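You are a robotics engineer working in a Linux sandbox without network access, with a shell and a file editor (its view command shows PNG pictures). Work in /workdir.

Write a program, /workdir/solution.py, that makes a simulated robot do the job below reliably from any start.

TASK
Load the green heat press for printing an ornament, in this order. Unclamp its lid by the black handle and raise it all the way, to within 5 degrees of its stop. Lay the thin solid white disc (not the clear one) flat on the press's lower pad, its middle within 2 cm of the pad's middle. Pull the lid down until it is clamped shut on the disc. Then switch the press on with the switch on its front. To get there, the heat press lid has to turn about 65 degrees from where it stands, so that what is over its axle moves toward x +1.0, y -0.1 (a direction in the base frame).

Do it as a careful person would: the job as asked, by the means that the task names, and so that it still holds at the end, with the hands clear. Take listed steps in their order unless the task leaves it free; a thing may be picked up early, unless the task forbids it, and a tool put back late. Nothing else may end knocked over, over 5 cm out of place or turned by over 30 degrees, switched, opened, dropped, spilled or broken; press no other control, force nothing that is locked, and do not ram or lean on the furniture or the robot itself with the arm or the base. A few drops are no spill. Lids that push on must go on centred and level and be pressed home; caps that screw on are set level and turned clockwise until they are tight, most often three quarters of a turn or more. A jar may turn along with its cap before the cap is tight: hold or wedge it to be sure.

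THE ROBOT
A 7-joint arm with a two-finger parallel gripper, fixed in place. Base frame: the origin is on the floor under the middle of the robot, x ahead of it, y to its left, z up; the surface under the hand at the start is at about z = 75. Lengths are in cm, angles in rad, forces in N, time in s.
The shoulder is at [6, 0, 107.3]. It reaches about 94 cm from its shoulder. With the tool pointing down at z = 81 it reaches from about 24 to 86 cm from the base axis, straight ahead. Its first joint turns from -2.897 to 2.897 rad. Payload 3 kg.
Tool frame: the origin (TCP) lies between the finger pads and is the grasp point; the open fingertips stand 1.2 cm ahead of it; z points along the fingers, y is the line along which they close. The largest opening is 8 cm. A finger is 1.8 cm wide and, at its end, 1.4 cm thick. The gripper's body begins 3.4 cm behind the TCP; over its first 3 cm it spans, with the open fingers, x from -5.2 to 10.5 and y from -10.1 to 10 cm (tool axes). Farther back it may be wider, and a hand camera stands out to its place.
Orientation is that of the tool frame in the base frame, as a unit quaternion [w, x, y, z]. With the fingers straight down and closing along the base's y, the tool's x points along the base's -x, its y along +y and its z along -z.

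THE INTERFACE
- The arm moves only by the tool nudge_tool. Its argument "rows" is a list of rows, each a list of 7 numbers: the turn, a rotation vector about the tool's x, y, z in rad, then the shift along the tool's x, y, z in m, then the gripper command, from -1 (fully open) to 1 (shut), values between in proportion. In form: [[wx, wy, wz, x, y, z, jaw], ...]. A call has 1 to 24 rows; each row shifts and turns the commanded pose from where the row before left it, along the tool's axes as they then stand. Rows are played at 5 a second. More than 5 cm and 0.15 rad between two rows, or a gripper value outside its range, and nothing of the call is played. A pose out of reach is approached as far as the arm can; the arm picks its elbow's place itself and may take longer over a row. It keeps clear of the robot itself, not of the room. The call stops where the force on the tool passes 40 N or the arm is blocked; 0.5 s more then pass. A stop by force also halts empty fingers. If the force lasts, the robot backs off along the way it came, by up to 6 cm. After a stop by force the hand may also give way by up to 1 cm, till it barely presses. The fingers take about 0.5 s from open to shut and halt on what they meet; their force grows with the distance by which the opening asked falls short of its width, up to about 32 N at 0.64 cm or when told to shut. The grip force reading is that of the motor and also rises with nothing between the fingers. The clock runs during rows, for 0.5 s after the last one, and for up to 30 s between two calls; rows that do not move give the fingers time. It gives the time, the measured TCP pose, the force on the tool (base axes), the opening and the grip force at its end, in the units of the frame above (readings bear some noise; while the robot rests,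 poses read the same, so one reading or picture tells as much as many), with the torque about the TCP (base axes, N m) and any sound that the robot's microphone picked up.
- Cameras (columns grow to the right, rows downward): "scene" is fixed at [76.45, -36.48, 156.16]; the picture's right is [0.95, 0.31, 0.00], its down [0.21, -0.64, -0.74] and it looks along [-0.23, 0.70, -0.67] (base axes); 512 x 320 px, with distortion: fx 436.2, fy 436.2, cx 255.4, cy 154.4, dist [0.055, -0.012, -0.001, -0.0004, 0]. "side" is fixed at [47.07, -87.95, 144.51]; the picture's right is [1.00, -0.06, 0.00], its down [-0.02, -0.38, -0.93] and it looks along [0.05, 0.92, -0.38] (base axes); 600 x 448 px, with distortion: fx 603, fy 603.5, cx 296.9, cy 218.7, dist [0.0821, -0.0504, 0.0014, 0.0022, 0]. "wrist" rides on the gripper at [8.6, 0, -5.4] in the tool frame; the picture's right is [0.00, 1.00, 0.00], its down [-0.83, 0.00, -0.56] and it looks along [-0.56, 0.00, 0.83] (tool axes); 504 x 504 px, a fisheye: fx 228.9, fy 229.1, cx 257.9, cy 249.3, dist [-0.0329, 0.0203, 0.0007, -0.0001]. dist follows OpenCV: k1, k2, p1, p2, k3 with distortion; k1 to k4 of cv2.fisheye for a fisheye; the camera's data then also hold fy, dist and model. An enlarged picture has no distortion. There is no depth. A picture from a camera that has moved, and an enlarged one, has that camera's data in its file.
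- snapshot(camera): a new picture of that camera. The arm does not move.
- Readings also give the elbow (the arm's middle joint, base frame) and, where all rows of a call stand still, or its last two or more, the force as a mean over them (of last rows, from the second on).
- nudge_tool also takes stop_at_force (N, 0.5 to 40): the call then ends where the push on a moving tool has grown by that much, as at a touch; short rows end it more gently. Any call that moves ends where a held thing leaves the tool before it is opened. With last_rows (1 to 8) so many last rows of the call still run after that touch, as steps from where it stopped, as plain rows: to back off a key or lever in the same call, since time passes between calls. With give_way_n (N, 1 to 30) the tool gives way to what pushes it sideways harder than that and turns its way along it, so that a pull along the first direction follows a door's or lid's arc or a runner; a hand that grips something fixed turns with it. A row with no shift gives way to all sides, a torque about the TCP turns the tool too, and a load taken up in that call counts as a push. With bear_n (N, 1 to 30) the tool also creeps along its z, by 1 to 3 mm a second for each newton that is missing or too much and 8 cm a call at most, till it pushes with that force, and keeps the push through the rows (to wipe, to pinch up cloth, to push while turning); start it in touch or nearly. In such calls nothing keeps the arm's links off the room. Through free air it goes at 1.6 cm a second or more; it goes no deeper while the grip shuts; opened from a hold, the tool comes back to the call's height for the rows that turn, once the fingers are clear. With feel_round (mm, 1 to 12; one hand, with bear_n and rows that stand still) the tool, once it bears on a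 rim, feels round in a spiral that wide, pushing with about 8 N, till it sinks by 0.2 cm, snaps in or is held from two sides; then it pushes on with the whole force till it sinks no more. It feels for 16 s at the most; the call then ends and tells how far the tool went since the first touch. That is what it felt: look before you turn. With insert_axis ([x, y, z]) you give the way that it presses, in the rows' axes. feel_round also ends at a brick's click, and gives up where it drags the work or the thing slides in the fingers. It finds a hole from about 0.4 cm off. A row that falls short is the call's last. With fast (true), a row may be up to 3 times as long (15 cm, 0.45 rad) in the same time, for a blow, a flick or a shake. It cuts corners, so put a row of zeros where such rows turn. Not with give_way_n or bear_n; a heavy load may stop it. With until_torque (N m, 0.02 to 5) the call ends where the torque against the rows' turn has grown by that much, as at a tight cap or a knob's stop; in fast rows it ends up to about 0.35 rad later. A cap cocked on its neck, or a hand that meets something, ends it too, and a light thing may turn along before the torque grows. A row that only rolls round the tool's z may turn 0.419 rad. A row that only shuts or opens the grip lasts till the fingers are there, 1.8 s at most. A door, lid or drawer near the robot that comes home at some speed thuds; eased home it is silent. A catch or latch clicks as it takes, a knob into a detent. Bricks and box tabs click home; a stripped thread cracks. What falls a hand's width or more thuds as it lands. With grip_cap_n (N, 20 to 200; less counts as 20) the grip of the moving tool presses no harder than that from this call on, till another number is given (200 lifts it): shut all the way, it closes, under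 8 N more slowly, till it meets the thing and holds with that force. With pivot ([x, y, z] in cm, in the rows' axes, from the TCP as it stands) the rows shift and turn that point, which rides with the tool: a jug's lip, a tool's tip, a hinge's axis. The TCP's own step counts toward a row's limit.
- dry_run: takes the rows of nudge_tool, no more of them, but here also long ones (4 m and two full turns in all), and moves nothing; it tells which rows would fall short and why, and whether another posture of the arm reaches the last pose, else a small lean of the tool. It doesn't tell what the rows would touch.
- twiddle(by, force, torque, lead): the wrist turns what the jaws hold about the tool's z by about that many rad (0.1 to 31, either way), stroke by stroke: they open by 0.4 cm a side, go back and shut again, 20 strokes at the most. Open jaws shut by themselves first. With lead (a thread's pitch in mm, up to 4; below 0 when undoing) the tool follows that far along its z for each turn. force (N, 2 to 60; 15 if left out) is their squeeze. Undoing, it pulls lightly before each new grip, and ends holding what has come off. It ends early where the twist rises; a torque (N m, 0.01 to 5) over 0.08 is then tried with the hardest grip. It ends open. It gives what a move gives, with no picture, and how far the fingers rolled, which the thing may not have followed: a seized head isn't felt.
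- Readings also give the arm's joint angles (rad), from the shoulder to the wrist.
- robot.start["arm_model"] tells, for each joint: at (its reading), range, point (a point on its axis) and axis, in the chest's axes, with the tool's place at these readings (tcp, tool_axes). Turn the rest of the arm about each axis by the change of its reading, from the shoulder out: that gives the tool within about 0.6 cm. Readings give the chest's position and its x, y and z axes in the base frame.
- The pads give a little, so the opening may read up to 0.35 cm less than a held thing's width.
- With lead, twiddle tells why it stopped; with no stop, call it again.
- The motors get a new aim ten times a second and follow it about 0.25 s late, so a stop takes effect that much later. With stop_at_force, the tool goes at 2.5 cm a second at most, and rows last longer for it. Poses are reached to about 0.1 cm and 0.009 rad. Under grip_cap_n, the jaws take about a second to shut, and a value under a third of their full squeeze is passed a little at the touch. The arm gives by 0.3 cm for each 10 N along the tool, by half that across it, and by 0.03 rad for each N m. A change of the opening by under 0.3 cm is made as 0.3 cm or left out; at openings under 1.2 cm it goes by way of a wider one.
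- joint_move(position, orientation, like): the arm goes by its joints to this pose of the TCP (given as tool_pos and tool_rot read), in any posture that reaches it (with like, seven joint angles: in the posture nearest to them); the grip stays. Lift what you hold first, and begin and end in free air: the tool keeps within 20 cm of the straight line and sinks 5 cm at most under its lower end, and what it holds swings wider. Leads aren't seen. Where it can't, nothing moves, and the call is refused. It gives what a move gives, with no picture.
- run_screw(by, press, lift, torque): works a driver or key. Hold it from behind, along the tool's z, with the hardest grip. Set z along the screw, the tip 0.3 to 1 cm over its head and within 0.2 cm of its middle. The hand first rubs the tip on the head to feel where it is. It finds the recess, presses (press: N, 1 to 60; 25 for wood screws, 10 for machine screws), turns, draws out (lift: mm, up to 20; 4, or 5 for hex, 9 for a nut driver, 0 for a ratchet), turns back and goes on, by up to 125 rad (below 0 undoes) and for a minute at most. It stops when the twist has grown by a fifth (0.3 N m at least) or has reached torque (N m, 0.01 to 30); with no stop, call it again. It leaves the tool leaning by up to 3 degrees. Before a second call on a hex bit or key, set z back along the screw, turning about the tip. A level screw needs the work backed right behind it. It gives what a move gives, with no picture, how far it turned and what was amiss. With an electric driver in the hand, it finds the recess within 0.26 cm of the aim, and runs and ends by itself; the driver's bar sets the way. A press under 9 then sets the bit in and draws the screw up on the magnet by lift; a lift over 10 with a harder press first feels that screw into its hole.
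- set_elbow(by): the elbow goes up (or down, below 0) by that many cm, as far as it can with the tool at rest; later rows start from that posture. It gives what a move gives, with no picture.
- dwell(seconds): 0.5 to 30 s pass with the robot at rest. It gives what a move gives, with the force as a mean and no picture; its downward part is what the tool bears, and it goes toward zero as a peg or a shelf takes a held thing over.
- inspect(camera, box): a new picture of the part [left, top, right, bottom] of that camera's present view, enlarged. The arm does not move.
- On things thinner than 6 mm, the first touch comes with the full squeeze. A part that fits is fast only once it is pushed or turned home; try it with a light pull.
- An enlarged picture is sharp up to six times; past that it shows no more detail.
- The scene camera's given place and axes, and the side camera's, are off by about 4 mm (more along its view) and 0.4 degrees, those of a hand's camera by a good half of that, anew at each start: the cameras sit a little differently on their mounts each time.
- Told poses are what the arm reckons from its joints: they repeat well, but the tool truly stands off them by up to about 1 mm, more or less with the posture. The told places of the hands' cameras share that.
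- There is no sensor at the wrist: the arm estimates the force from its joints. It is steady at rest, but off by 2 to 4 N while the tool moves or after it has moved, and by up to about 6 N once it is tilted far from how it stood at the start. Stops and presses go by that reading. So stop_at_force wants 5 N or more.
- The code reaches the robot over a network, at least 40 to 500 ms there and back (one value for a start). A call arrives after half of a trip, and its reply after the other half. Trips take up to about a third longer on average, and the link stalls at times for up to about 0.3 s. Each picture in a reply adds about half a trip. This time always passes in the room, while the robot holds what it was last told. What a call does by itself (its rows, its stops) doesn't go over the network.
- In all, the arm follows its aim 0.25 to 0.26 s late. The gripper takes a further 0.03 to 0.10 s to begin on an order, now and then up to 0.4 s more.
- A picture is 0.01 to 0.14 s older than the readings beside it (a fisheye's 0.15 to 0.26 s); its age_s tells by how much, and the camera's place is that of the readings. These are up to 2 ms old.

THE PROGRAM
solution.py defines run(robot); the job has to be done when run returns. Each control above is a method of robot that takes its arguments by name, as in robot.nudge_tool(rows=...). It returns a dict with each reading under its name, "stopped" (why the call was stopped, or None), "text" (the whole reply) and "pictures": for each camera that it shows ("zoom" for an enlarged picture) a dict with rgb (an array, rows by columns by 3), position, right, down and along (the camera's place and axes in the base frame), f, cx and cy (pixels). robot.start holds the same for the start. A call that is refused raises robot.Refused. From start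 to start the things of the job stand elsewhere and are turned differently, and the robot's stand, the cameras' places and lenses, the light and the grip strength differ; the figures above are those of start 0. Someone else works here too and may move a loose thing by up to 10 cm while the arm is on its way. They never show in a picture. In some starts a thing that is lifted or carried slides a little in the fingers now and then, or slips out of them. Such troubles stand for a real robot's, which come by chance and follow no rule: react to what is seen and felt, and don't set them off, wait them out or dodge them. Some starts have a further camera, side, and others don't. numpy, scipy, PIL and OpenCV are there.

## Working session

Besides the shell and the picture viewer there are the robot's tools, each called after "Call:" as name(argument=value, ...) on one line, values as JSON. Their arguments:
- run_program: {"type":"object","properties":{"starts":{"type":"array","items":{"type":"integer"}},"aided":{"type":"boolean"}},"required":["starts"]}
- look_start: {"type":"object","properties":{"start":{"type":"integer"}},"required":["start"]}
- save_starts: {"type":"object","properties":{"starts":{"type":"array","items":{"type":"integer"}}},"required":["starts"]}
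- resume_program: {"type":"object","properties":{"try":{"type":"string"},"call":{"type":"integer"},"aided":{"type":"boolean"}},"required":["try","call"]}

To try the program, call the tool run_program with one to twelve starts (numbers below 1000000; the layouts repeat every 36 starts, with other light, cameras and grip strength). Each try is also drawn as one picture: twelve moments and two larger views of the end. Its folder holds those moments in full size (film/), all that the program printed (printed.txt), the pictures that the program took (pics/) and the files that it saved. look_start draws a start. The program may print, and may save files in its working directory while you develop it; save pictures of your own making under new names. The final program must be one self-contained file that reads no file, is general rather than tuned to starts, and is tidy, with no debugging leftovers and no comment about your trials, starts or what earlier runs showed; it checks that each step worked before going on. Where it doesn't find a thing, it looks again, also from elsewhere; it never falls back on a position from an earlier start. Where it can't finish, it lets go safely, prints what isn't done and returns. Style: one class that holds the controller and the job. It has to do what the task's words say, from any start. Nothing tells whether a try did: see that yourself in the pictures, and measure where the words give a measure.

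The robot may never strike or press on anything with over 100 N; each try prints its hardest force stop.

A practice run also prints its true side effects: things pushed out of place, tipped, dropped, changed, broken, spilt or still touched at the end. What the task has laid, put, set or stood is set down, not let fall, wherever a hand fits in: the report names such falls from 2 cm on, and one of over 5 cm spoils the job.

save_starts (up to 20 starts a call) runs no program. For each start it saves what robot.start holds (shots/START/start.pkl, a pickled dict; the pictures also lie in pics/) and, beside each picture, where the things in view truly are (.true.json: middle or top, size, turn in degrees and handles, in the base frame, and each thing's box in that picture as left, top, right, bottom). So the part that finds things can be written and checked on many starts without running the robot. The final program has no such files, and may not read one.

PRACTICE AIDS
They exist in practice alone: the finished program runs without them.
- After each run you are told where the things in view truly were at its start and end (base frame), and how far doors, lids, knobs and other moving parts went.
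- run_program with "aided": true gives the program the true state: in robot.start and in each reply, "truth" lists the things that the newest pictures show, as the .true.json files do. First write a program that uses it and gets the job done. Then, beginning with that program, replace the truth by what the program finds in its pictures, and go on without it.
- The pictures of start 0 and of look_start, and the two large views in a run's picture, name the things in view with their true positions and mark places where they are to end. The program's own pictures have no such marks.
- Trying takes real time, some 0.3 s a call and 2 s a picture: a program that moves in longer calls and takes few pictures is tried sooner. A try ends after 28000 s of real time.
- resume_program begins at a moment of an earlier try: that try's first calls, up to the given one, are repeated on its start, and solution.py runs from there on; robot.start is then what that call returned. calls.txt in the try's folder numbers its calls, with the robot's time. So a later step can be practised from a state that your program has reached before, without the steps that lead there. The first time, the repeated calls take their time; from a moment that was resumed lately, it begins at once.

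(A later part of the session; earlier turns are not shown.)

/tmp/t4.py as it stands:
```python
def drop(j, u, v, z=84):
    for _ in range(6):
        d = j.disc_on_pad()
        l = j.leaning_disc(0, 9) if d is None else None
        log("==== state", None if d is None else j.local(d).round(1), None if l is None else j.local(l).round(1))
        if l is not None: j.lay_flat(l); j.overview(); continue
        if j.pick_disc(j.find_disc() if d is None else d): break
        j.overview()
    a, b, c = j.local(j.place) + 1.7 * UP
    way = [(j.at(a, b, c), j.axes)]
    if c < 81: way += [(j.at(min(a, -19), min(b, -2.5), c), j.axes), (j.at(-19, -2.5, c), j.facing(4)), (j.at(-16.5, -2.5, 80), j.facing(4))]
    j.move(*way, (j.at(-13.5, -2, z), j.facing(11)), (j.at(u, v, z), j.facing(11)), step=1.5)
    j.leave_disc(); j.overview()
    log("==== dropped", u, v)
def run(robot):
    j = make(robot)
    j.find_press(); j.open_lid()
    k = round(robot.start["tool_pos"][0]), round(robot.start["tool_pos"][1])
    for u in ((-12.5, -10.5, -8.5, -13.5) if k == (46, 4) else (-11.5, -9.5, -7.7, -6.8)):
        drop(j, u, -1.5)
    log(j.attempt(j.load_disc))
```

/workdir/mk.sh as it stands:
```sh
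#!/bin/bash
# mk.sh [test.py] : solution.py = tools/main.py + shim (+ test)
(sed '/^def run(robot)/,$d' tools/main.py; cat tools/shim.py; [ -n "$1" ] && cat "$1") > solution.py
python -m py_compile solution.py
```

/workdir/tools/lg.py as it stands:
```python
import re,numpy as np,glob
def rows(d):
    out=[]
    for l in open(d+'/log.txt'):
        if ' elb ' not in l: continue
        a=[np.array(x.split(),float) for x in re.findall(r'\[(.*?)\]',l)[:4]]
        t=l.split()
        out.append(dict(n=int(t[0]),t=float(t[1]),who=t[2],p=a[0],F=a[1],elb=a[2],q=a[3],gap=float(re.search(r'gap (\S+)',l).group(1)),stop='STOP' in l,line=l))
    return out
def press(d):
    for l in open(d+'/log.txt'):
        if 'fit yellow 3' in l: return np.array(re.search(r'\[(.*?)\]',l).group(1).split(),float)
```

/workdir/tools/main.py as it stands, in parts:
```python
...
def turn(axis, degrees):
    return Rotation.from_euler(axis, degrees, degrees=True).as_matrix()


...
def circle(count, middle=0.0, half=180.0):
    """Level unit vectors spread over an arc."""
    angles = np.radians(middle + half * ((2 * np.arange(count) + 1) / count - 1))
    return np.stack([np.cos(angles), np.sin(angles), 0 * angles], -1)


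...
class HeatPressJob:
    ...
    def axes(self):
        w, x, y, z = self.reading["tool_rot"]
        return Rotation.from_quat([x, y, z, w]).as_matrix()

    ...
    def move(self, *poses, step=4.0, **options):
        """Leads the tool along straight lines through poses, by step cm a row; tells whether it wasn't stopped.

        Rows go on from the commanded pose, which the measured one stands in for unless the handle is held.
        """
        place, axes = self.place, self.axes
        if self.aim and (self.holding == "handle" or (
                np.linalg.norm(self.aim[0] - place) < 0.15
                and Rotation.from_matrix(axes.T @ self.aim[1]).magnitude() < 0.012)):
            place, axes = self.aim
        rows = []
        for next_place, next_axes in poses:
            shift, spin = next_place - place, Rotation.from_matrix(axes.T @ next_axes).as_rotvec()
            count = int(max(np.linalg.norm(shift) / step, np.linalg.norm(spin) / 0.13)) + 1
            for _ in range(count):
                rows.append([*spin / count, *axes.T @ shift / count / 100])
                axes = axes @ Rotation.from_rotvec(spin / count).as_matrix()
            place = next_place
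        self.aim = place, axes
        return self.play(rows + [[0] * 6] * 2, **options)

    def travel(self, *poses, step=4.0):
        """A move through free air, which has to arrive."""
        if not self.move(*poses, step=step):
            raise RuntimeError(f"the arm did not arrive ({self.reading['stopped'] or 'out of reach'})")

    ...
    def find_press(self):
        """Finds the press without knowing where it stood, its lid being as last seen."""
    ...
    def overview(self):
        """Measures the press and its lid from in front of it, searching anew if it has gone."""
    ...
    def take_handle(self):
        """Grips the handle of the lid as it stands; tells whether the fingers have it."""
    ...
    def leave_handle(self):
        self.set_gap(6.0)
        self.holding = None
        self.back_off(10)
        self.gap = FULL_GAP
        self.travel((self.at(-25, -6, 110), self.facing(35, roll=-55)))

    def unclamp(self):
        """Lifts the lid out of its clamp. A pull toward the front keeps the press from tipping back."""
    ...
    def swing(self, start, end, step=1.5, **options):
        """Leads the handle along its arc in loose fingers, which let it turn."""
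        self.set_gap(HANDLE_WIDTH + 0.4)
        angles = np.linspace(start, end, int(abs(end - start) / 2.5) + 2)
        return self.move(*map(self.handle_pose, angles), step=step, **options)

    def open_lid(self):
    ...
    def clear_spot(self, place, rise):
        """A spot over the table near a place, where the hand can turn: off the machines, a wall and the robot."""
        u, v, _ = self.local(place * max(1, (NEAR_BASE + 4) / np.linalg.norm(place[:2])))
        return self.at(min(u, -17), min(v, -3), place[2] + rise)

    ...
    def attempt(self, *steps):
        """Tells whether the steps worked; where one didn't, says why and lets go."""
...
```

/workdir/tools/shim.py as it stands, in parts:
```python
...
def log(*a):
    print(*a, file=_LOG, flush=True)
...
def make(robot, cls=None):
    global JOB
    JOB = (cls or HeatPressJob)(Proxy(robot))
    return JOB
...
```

View /workdir/runs/027_start1/film.png

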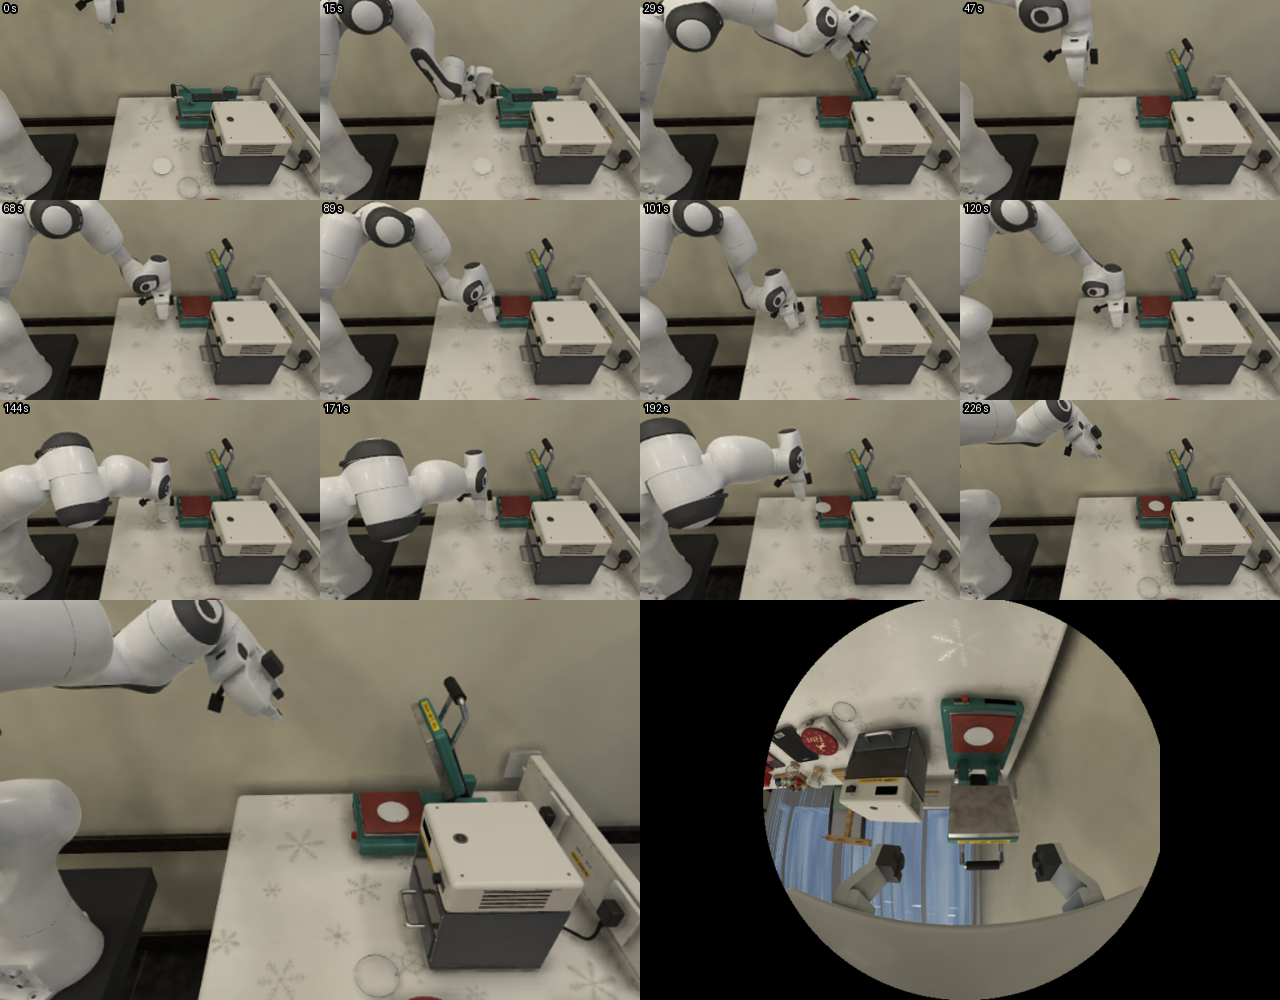

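```bash
cd /workdir && ls -d runs/*/pics | wc -l; ls runs/*/pics/000_side.png | wc -l; ls -d shots/* | wc -l; ls shots/*/pics/*side.png | wc -l
python - <<'E'
t=open('/tmp/t4.py').read()
t=t[:t.index("def run(robot)")]+'''def run(robot):
    j = make(robot)
    j.robot.start = dict(robot.start, pictures={k: v for k, v in robot.start["pictures"].items() if k != "side"})
    k = round(robot.start["tool_pos"][0]), round(robot.start["tool_pos"][1])
    j.find_press()
    if k == (38, 31):
        j.open_lid()
        for u in (-11.5, -9.5, -7.7, -10): drop(j, u, -1.5)
    else:
        j.take_handle(); j.unclamp(); j.swing(9, 35 if k == (46, 4) else 16); j.leave_handle(); j.overview(); log("==== lid", j.lid)
        j.open_lid()
    log(j.attempt(j.load_disc, j.close_lid, j.switch_on))
'''
open('/tmp/t5.py','w').write(t)
E
./mk.sh /tmp/t5.py
```

```text
101
101
36
36
```

Call:
run_program(starts=[1,5,8])

```text
start 1: the program ran to its end; ended at 394 s after 240 calls; force stops 0; side effects: none; picture: runs/028_start1/film.png
truly, at the start (base frame, cm): heat press lid middle [73.6, 32.0, 84.0], turned to -0.0 degrees (shut 0.0, open 65.0); white print blank middle [55.3, 2.6, 75.1], turned 159.0 degrees; heat press switch middle [63.4, 27.7, 77.1], slid to 0.0 (shut 0.0, open 1.4)
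truly, at the end (base frame, cm): heat press lid middle [73.6, 32.0, 84.1], turned to 0.1 degrees (shut 0.0, open 65.0); white print blank middle [72.7, 31.3, 81.1], turned 140.0 degrees; heat press switch middle [63.3, 26.2, 77.1], slid to 1.4 (shut 0.0, open 1.4); heat press middle [79.0, 32.0, 81.2], turned -90.0 degrees; start key middle [78.0, 4.0, 98.7], slid to -0.0 (shut 0.0, open 0.2); engraver switch middle [73.4, -1.3, 95.0], slid to 0.0 (shut 0.0, open 1.4); laser engraver middle [84.0, 4.0, 86.8], turned -90.0 degrees; clear acrylic blank middle [64.5, -6.5, 75.1], turned -90.0 degrees; engraver drawer middle [81.5, 4.0, 78.1], slid to 0.0 (shut 0.0, open 15.5)
truly, parts that move: heat press lid turns from 0 (shut) to 65 (open) degrees: -0 at the start, -0 to 65 on the way, 0.1 at the end; heat press switch slides from 0 (shut) to 14 (open) mm: 0 at the start, 0 to 14 on the way, 14 at the end; engraver switch slides from 0 (shut) to 14 (open) mm: 0 at the start, 0 to 0 on the way, 0 at the end; start key slides from 0 (shut) to 2 (open) mm: -0 at the start, -0 to -0 on the way, -0 at the end; engraver drawer slides from 0 (shut) to 155 (open) mm: 0 at the start, 0 to 0 on the way, 0 at the end; turntable switch slides from 0 (shut) to 14 (open) mm: 0 at the start, 0 to 0 on the way, 0 at the end; turntable plate turns from 0 (shut) to 360 (open) degrees: 0 at the start, 0 to 0 on the way, 0 at the end

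start 5: the program ran to its end; ended at 170 s after 92 calls; force stops 0; side effects: none; picture: runs/028_start5/film.png
truly, at the start (base frame, cm): heat press lid middle [73.6, 37.0, 84.0], turned to -0.0 degrees (shut 0.0, open 65.0); white print blank middle [47.6, 18.0, 75.1], turned 163.0 degrees; heat press switch middle [63.4, 32.7, 77.1], slid to 0.0 (shut 0.0, open 1.4); engraver switch middle [73.4, 3.7, 95.0], slid to 0.0 (shut 0.0, open 1.4); start key middle [78.0, 9.0, 98.7], slid to -0.0 (shut 0.0, open 0.2); clear acrylic blank middle [64.5, -1.5, 75.1], turned -90.0 degrees
truly, at the end (base frame, cm): heat press lid middle [73.6, 36.9, 84.1], turned to 0.1 degrees (shut 0.0, open 65.0); white print blank middle [72.6, 36.5, 81.1], turned 163.0 degrees; heat press switch middle [63.3, 31.1, 77.1], slid to 1.4 (shut 0.0, open 1.4); heat press middle [78.9, 36.9, 81.2], turned -90.0 degrees; start key middle [78.0, 9.0, 98.7], slid to -0.0 (shut 0.0, open 0.2); engraver switch middle [73.4, 3.7, 95.0], slid to 0.0 (shut 0.0, open 1.4); laser engraver middle [84.0, 9.0, 86.8], turned -90.0 degrees; clear acrylic blank middle [64.5, -1.5, 75.1], turned -90.0 degrees; engraver drawer middle [81.5, 9.0, 78.1], slid to 0.0 (shut 0.0, open 15.5)
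truly, parts that move: heat press lid turns from 0 (shut) to 65 (open) degrees: -0 at the start, -0 to 65 on the way, 0.1 at the end; heat press switch slides from 0 (shut) to 14 (open) mm: 0 at the start, 0 to 14 on the way, 14 at the end; engraver switch slides from 0 (shut) to 14 (open) mm: 0 at the start, 0 to 0 on the way, 0 at the end; start key slides from 0 (shut) to 2 (open) mm: -0 at the start, -0 to -0 on the way, -0 at the end; engraver drawer slides from 0 (shut) to 155 (open) mm: 0 at the start, 0 to 0 on the way, 0 at the end; turntable plate turns from 0 (shut) to 360 (open) degrees: 0 at the start, 0 to 0 on the way, 0 at the end; turntable switch slides from 0 (shut) to 14 (open) mm: 0 at the start, 0 to 0 on the way, 0 at the end

start 8: the program ran to its end; ended at 206 s after 94 calls; force stops 0; side effects: none; picture: runs/028_start8/film.png
truly, at the start (base frame, cm): heat press lid middle [66.1, 39.9, 84.0], turned to -0.0 degrees (shut 0.0, open 65.0); white print blank middle [48.1, -5.8, 75.1], turned 54.0 degrees; heat press switch middle [55.6, 36.3, 77.1], slid to 0.0 (shut 0.0, open 1.4)
truly, at the end (base frame, cm): heat press lid middle [66.1, 39.7, 84.1], turned to 0.1 degrees (shut 0.0, open 65.0); white print blank middle [65.0, 39.3, 81.1], turned 54.0 degrees; heat press switch middle [55.4, 34.7, 77.1], slid to 1.4 (shut 0.0, open 1.4); heat press middle [71.4, 39.4, 81.2], turned -94.0 degrees; start key middle [73.0, 9.0, 98.7], slid to -0.0 (shut 0.0, open 0.2); engraver switch middle [68.4, 3.7, 95.0], slid to 0.0 (shut 0.0, open 1.4)
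truly, parts that move: heat press lid turns from 0 (shut) to 65 (open) degrees: -0 at the start, -0 to 65 on the way, 0.1 at the end; heat press switch slides from 0 (shut) to 14 (open) mm: 0 at the start, 0 to 14 on the way, 14 at the end; engraver switch slides from 0 (shut) to 14 (open) mm: 0 at the start, 0 to 0 on the way, 0 at the end; start key slides from 0 (shut) to 2 (open) mm: -0 at the start, -0 to -0 on the way, -0 at the end; engraver drawer slides from 0 (shut) to 155 (open) mm: 0 at the start, 0 to 0 on the way, 0 at the end; turntable switch slides from 0 (shut) to 14 (open) mm: 0 at the start, 0 to 0 on the way, 0 at the end; turntable plate turns from 0 (shut) to 360 (open) degrees: 0 at the start, 0 to 0 on the way, 0 at the end; kitchen scale tare button slides from 0 (shut) to 2 (open) mm: -0 at the start, -0 to -0 on the way, -0 at the end
```

```bash
cd /workdir && for s in 1 5 8; do echo "#### $s"; grep -E '====|take_posture|passed its|blocked|thud|short|fit yellow 1|^True|^False' runs/028_start$s/log.txt | sed 's/ F \[.*elb/ elb/' | cut -c1-170 | tail -22; done
```

```text
#### 1
   fit yellow 1 [64.92] 0.42
==== state None None
   fit yellow 1 [64.96] 0.42
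==== dropped -9.5 -1.5
==== state None [-11.2  -2.3  77.8]
   fit yellow 1 [65.01] 0.42
==== state None None
   fit yellow 1 [64.92] 0.42
==== dropped -7.7 -1.5
==== state None [-10.6  -1.   77.9]
   fit yellow 1 [65.05] 0.42
==== state None None
   fit yellow 1 [65.1] 0.42
==== dropped -10 -1.5
   fit yellow 1 [65.18] 0.42
   fit yellow 1 [65.36] 0.41
210 331.8 take_posture<take_handle [ -3.47  -6.01 121.9 ] elb [-54. -36. 137.] q [-0.96  0.34  1.51  1.89 -1.25  0.68 -0.35]  
   fit yellow 1 [0.12] 0.59
   fit yellow 1 [0.14] 0.75
229 370.1 take_posture<switch_on   [-23.02  -7.01  86.06] elb [-53. -25. 136.] q [ 0.34  0.24  0.23  2.42 -1.36  0.55  2.08]  
   fit yellow 1 [0.14] 0.75
True
#### 5
  6   7.4 take_posture<take_handle [-26.89  -6.    94.38] elb [-60. -29. 138.] q [ 0.71  0.07  0.18  2.61 -2.09  1.04  1.15]  
   fit yellow 1 [0.09] 0.77
   fit yellow 1 [34.58] 0.78
==== lid 34.585
 21  37.6 take_posture<take_handle [-16.41  -6.02 114.6 ] elb [-64. -35. 140.] q [ 0.71 -0.16 -0.13  2.27 -1.19  0.5  -0.06]  
   fit yellow 1 [64.92] 0.43
   fit yellow 1 [65.01] 0.42
 62 108.0 take_posture<take_handle [ -3.66  -6.02 121.88] elb [-52. -39. 136.] q [-0.73  0.4   1.41  1.81 -1.31  0.78 -0.3 ]  
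   fit yellow 1 [0.16] 0.6
   fit yellow 1 [0.18] 0.76
 81 146.3 take_posture<switch_on   [-22.98  -6.97  85.98] elb [-52. -28. 135.] q [ 0.35  0.3   0.31  2.33 -1.3   0.64  2.06]  
   fit yellow 1 [0.18] 0.76
True
#### 8
  6   8.8 take_posture<take_handle [-26.96  -5.98  94.44] elb [-52. -34. 138.] q [ 0.91  0.1   0.26  2.57 -1.75  1.19  1.08]  
   fit yellow 1 [0.14] 0.76
   fit yellow 1 [15.64] 0.76
==== lid 15.64
 21  43.1 take_posture<take_handle [-22.78  -5.98 105.65] elb [-56. -43. 140.] q [ 0.97 -0.21 -0.02  2.52 -1.45  0.82  0.52]  
   fit yellow 1 [65.32] 0.41
   fit yellow 1 [65.37] 0.42
 64 134.3 take_posture<take_handle [ -3.53  -5.96 121.87] elb [-51. -40. 139.] q [ 1.26 -0.04 -0.63  1.97 -0.98  0.68 -0.25]  
   fit yellow 1 [0.07] 0.55
   fit yellow 1 [0.23] 0.76
 83 178.6 take_posture<switch_on   [-22.99  -6.94  86.02] elb [-50. -29. 136.] q [ 1.3   0.27 -0.43  2.4  -0.94  0.6   2.07]  
   fit yellow 1 [0.18] 0.75
True
```

```bash
cd /workdir && grep -H -B2 'passed its' runs/*/log.txt | sed 's/ elb.*\] *STOP/ STOP/; s/ elb.*//; s/runs.//; s/.log.txt//' | cut -c1-210; export PYTHONPATH=$PYTHONPATH:tools; python - <<'E'
import lg,glob,numpy as np
z=[];zp=[]
for d in sorted(glob.glob('runs/02[0-8]_*')):
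    try: R=lg.rows(d)
    except: continue
    for a,b in zip(R,R[1:]):
        if a['who'].startswith('touch_down') and not b['who'].startswith('touch_down'):
            (z if a['p'][2]<80 else zp).append((a['p'][2],a['stop']))
z=np.array(z);zp=np.array(zp)
print(len(z),np.percentile(z[:,0],[0,5,25,50,75,95,100]),z[:,1].mean()); print(len(zp),np.percentile(zp[:,0],[0,5,25,50,75,95,100]),zp[:,1].mean())
E
```

```text
021_start143- 35  54.4 touch_down<pick_disc     [-22.82 -24.52  76.82] F [ 1.  1. -0.] gap 7.99
021_start143- 36  55.7 touch_down<pick_disc     [-22.82 -24.53  76.72] F [ 1.  1. -1.] gap 7.99
021_start143: 37  58.7 touch_down<pick_disc     [-22.89 -24.59  76.3 ] F [-1.  1. -1.] gap 7.99 STOP stopped in row 12: the force on the tool passed its limit at 40 N (the readings  
--
022_start13- 57 101.7 touch_down<pick_disc     [-35.75 -28.86  77.02] F [-0.  2.  3.] gap 7.99
022_start13- 58 103.1 touch_down<pick_disc     [-35.76 -28.84  76.94] F [-0.  2.  4.] gap 7.99
022_start13: 59 106.2 touch_down<pick_disc     [-35.76 -28.81  76.42] F [-1. -0.  2.] gap 7.99 STOP stopped in row 12: the force on the tool passed its limit at 42 N (the readings  
--
024_start209- 10  11.1 take_handle<open_lid     [-16.31   0.01  91.44] F [-3.  0. -2.] gap 5.98
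024_start209- 11  14.1 take_handle<open_lid     [-11.47   0.08  90.06] F [-2.  1. -2.] gap 5.98
024_start209: 12  15.0 set_gap<take_handle      [-11.51   0.07  89.98] F [-2.  1. -3.] gap 2.38 STOP stopped in row 1: the force on the tool passed its limit at 40 N (the readings a 
--
025_start4- 58  92.3 touch_down<pick_disc     [ -4.61 -17.55  76.83] F [-0.  1.  1.] gap 8.0
025_start4- 59  94.7 touch_down<pick_disc     [ -4.67 -17.58  76.69] F [0. 2. 1.] gap 8.0 STOP stopped in row 9: the force on the tool changed by as much as was asked; the com 
025_start4: 60  95.7 set_gap<pick_disc        [ -4.64 -17.57  76.81] F [-1.  2.  2.] gap 4.81 STOP stopped in row 1: the force on the tool passed its limit at 40 N (the readings a 
90 [76.22   76.24   76.2825 76.3    76.3375 76.4655 76.69  ] 0.9777777777777777
48 [82.31   82.327  82.37   82.39   82.43   82.4865 82.59  ] 0.9583333333333334
```

```bash
cd /workdir && awk 'length>120{print FILENAME": "FNR": "length}' tools/main.py; python -m pyflakes tools/main.py 2>&1 | head; sed -n '/# ---- the disc/,/# ---- the switch/p' tools/main.py
```

```text
tools/main.py: 602: 121
python3.13: No module named pyflakes
    # ---- the disc

    def clear_spot(self, place, rise):
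        """A spot over the table near a place, where the hand can turn: off the machines, a wall and the robot."""
        u, v, _ = self.local(place * max(1, (NEAR_BASE + 4) / np.linalg.norm(place[:2])))
        return self.at(min(u, -17), min(v, -3), place[2] + rise)

    def grip_angles(self, disc, missed):
        """The hand's tilt and yaw for the disc: one that has room there, and has not missed it yet if it can be."""
        depth = self.local(disc)[0]
        if disc[2] > PAD_Z:
            return np.interp(depth, [DISC_PLACE[0], 4], [PAD_TILT, 24]), 0
        tilt = np.interp(depth, [MACHINES_U - 7, MACHINES_U + 2], [TABLE_TILT, 16])
        tilt = np.interp(np.linalg.norm(disc[:2]), [NEAR_BASE - 9, NEAR_BASE + 2], [-15, tilt])

        def merit(yaw):
            u, v, _ = (self.local(disc) + HAND_CORNERS @ tool_axes(yaw, tilt).T).T
            return min(MACHINES_U - u.max(), WALL_V - v.max(), 1.0) - abs(yaw) / 200 - missed.count(yaw) / 2

        return tilt, max((0, 25, -25, 50, 70, 85), key=merit)

    def line_up(self, disc, axes):
        """Brings the open fingers over the disc; gives its middle as seen from there, or None."""
        self.travel((self.clear_spot(disc, 8), axes))
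        for _ in range(3):
            self.travel((disc + 4 * UP, axes), step=2)
            self.calibrate()
            guess, disc = disc, self.see_disc(disc, 13, brown=0.03)
            if disc is None or not 0.3 < np.linalg.norm(disc - guess) < 1.5:
                break
        return disc

    def pick_disc(self, disc):
        """Grips the disc by its rim with the lowest part of the fingertips; tells whether they have it."""
        missed = []
        for _ in range(4):
            tilt, yaw = self.grip_angles(disc, missed)
            axes = self.facing(tilt, yaw)
            disc = self.line_up(disc, axes)
            if disc is not None and np.linalg.norm((disc - self.place)[:2]) < 0.6:
                spot = disc + np.clip(tilt / 30, -0.3, 0.3) * circle(1, self.press[2] + yaw)[0]
                self.travel((spot + 2.3 * UP, axes), step=1)
                if (self.touch_down(spot, axes, disc[2] - DISC_THICKNESS) < 0.3
                        and abs(self.set_gap(0, grip_cap_n=25) - DISC_WIDTH) < 0.25):
                    self.holding = "disc"
                    return True
                missed.append(yaw)
            self.leave_disc()
            if disc is None:
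                break
        return False

    def carry_disc(self):
        """Carries the disc, low over the table, and sets it down on the pad.

        Close to the base the hand leans the wrong way for the pad: then it sets the disc down farther out.
        """
        lifted = self.place + 1.7 * UP
        u, v, z = self.local(lifted)
        tilt = np.degrees(np.arccos(-self.axes[2, 2]))
        level, leaning = self.facing(tilt), self.facing(max(tilt, PAD_TILT))
        way, surface = [(self.at(*DISC_PLACE, PAD_Z + 3), leaning)], PAD_Z
        if np.linalg.norm(lifted[:2]) < NEAR_BASE:
            way, surface = [(self.clear_spot(lifted, 0), self.axes)], TABLE_Z
        elif z < PAD_Z:
            way = [(self.at(min(u, -19), min(v, -2.5), z), self.axes), (self.at(-19, -2.5, z), level),
                   (self.at(-16.5, -2.5, 80), level), (self.at(-13.5, -2, PAD_Z + 3), leaning), *way]
        arrived = self.move((lifted, self.axes), *way, step=1.5)
        if abs(self.reading["finger_gap"] - DISC_WIDTH) > 0.4:
            print("The disc has left the fingers; looking for it again.")
        elif arrived:
            self.touch_down(*way[-1], surface)
        else:
            raise RuntimeError(f"the disc could not be carried ({self.reading['stopped'] or 'out of reach'})")

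    def leave_disc(self):
        self.set_gap(FULL_GAP)
        self.holding = None
        self.travel((self.place - 2.5 * self.axes[:, 2], self.axes), (self.clear_spot(self.place, 8), self.axes), step=2)

    def lay_flat(self, disc):
        """Draws a leaning disc off the press by its sides and lowers it: it turns flat between the fingers."""
        axes = self.facing(20)
        self.travel((self.clear_spot(disc, 8), axes), (disc - 5 * axes[:, 2], axes), step=2)
        self.calibrate()
        disc = self.leaning_disc(self.local(disc)[1], 1)
        if disc is not None:
            self.travel((disc - 3 * axes[:, 2], axes), step=1)
            self.move((disc - 0.4 * axes[:, 2], axes), step=0.15, stop_at_force=8)
            if abs(self.set_gap(0, grip_cap_n=25) - DISC_WIDTH) < 0.4:
                self.holding = "disc"
                u, v, z = self.local(self.place)
                self.move((self.at(u - 10, v - 2, z + 0.3), axes), (self.at(u - 8, v - 2, TABLE_Z + 2.3), axes), step=1)
                self.touch_down(self.place, axes, TABLE_Z)
        self.leave_disc()

    def load_disc(self):
        for _ in range(8):
            disc = self.disc_on_pad()
            if disc is not None and np.linalg.norm(self.local(disc)[:2]) < 1.5:
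                return
            leaning = self.leaning_disc(0, 9) if disc is None else None
            if leaning is not None:
                self.lay_flat(leaning)
            elif self.pick_disc(self.find_disc() if disc is None else disc):
                self.carry_disc()
                self.leave_disc()
            self.overview()
            if self.lid < LID_STOP - 4:
                self.open_lid()
        raise RuntimeError("the disc did not get on to the pad")

    # ---- the switch
```

```bash
cd /workdir && python - <<'E'
s=open('tools/main.py').read()
s=s.replace("""        self.travel((self.place - 2.5 * self.axes[:, 2], self.axes), (self.clear_spot(self.place, 8), self.axes), step=2)
""","""        place, axes = self.place, self.axes
        self.travel((place - 2.5 * axes[:, 2], axes), (self.clear_spot(place, 8), axes), step=2)
""")
s=s.replace("circle(1, self.press[2] + yaw)[0]",'turn("z", self.press[2] + yaw)[:, 0]')
s=s.replace('''        """The hand's tilt and yaw for the disc: one that has room there, and has not missed it yet if it can be."""''',
'''        """A tilt and a yaw that give the hand room at the disc, passing over yaws that have missed it."""''')
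open('tools/main.py','w').write(s)
E
awk 'length>120{print FILENAME": "FNR": "length}' tools/main.py; cp tools/main.py solution.py; python -m py_compile solution.py; md5sum solution.py; grep -n "open(\|print(\|import " solution.py; grep -n -i "start\b\|trial\|run \|try\b" solution.py
```

```text
ba31ba71a56a51dce0787b8b08c34ed2  solution.py
7:import cv2
8:import numpy as np
9:from scipy.ndimage import gaussian_filter, map_coordinates
10:from scipy.spatial.transform import Rotation
593:            print("The disc has left the fingers; looking for it again.")
681:            print(f"Trouble: {trouble}.")
692:                print(f"Not done: {', '.join(name for name, _ in steps[index:])}.")
694:        print("The disc is clamped in the press and the press is on.")
37:# The last three joints, in rad. Left to itself, the wrist may bend backward and run into its limit.
43:# ---------------------------------------------------------------- geometry and pictures
229:        self.reading = robot.start
334:        camera = dict(self.robot.start["pictures"]["wrist"])
360:                                 for name in self.robot.start["pictures"]])
491:    def swing(self, start, end, step=1.5, **options):
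494:        angles = np.linspace(start, end, int(abs(end - start) / 2.5) + 2)
677:        try:
```

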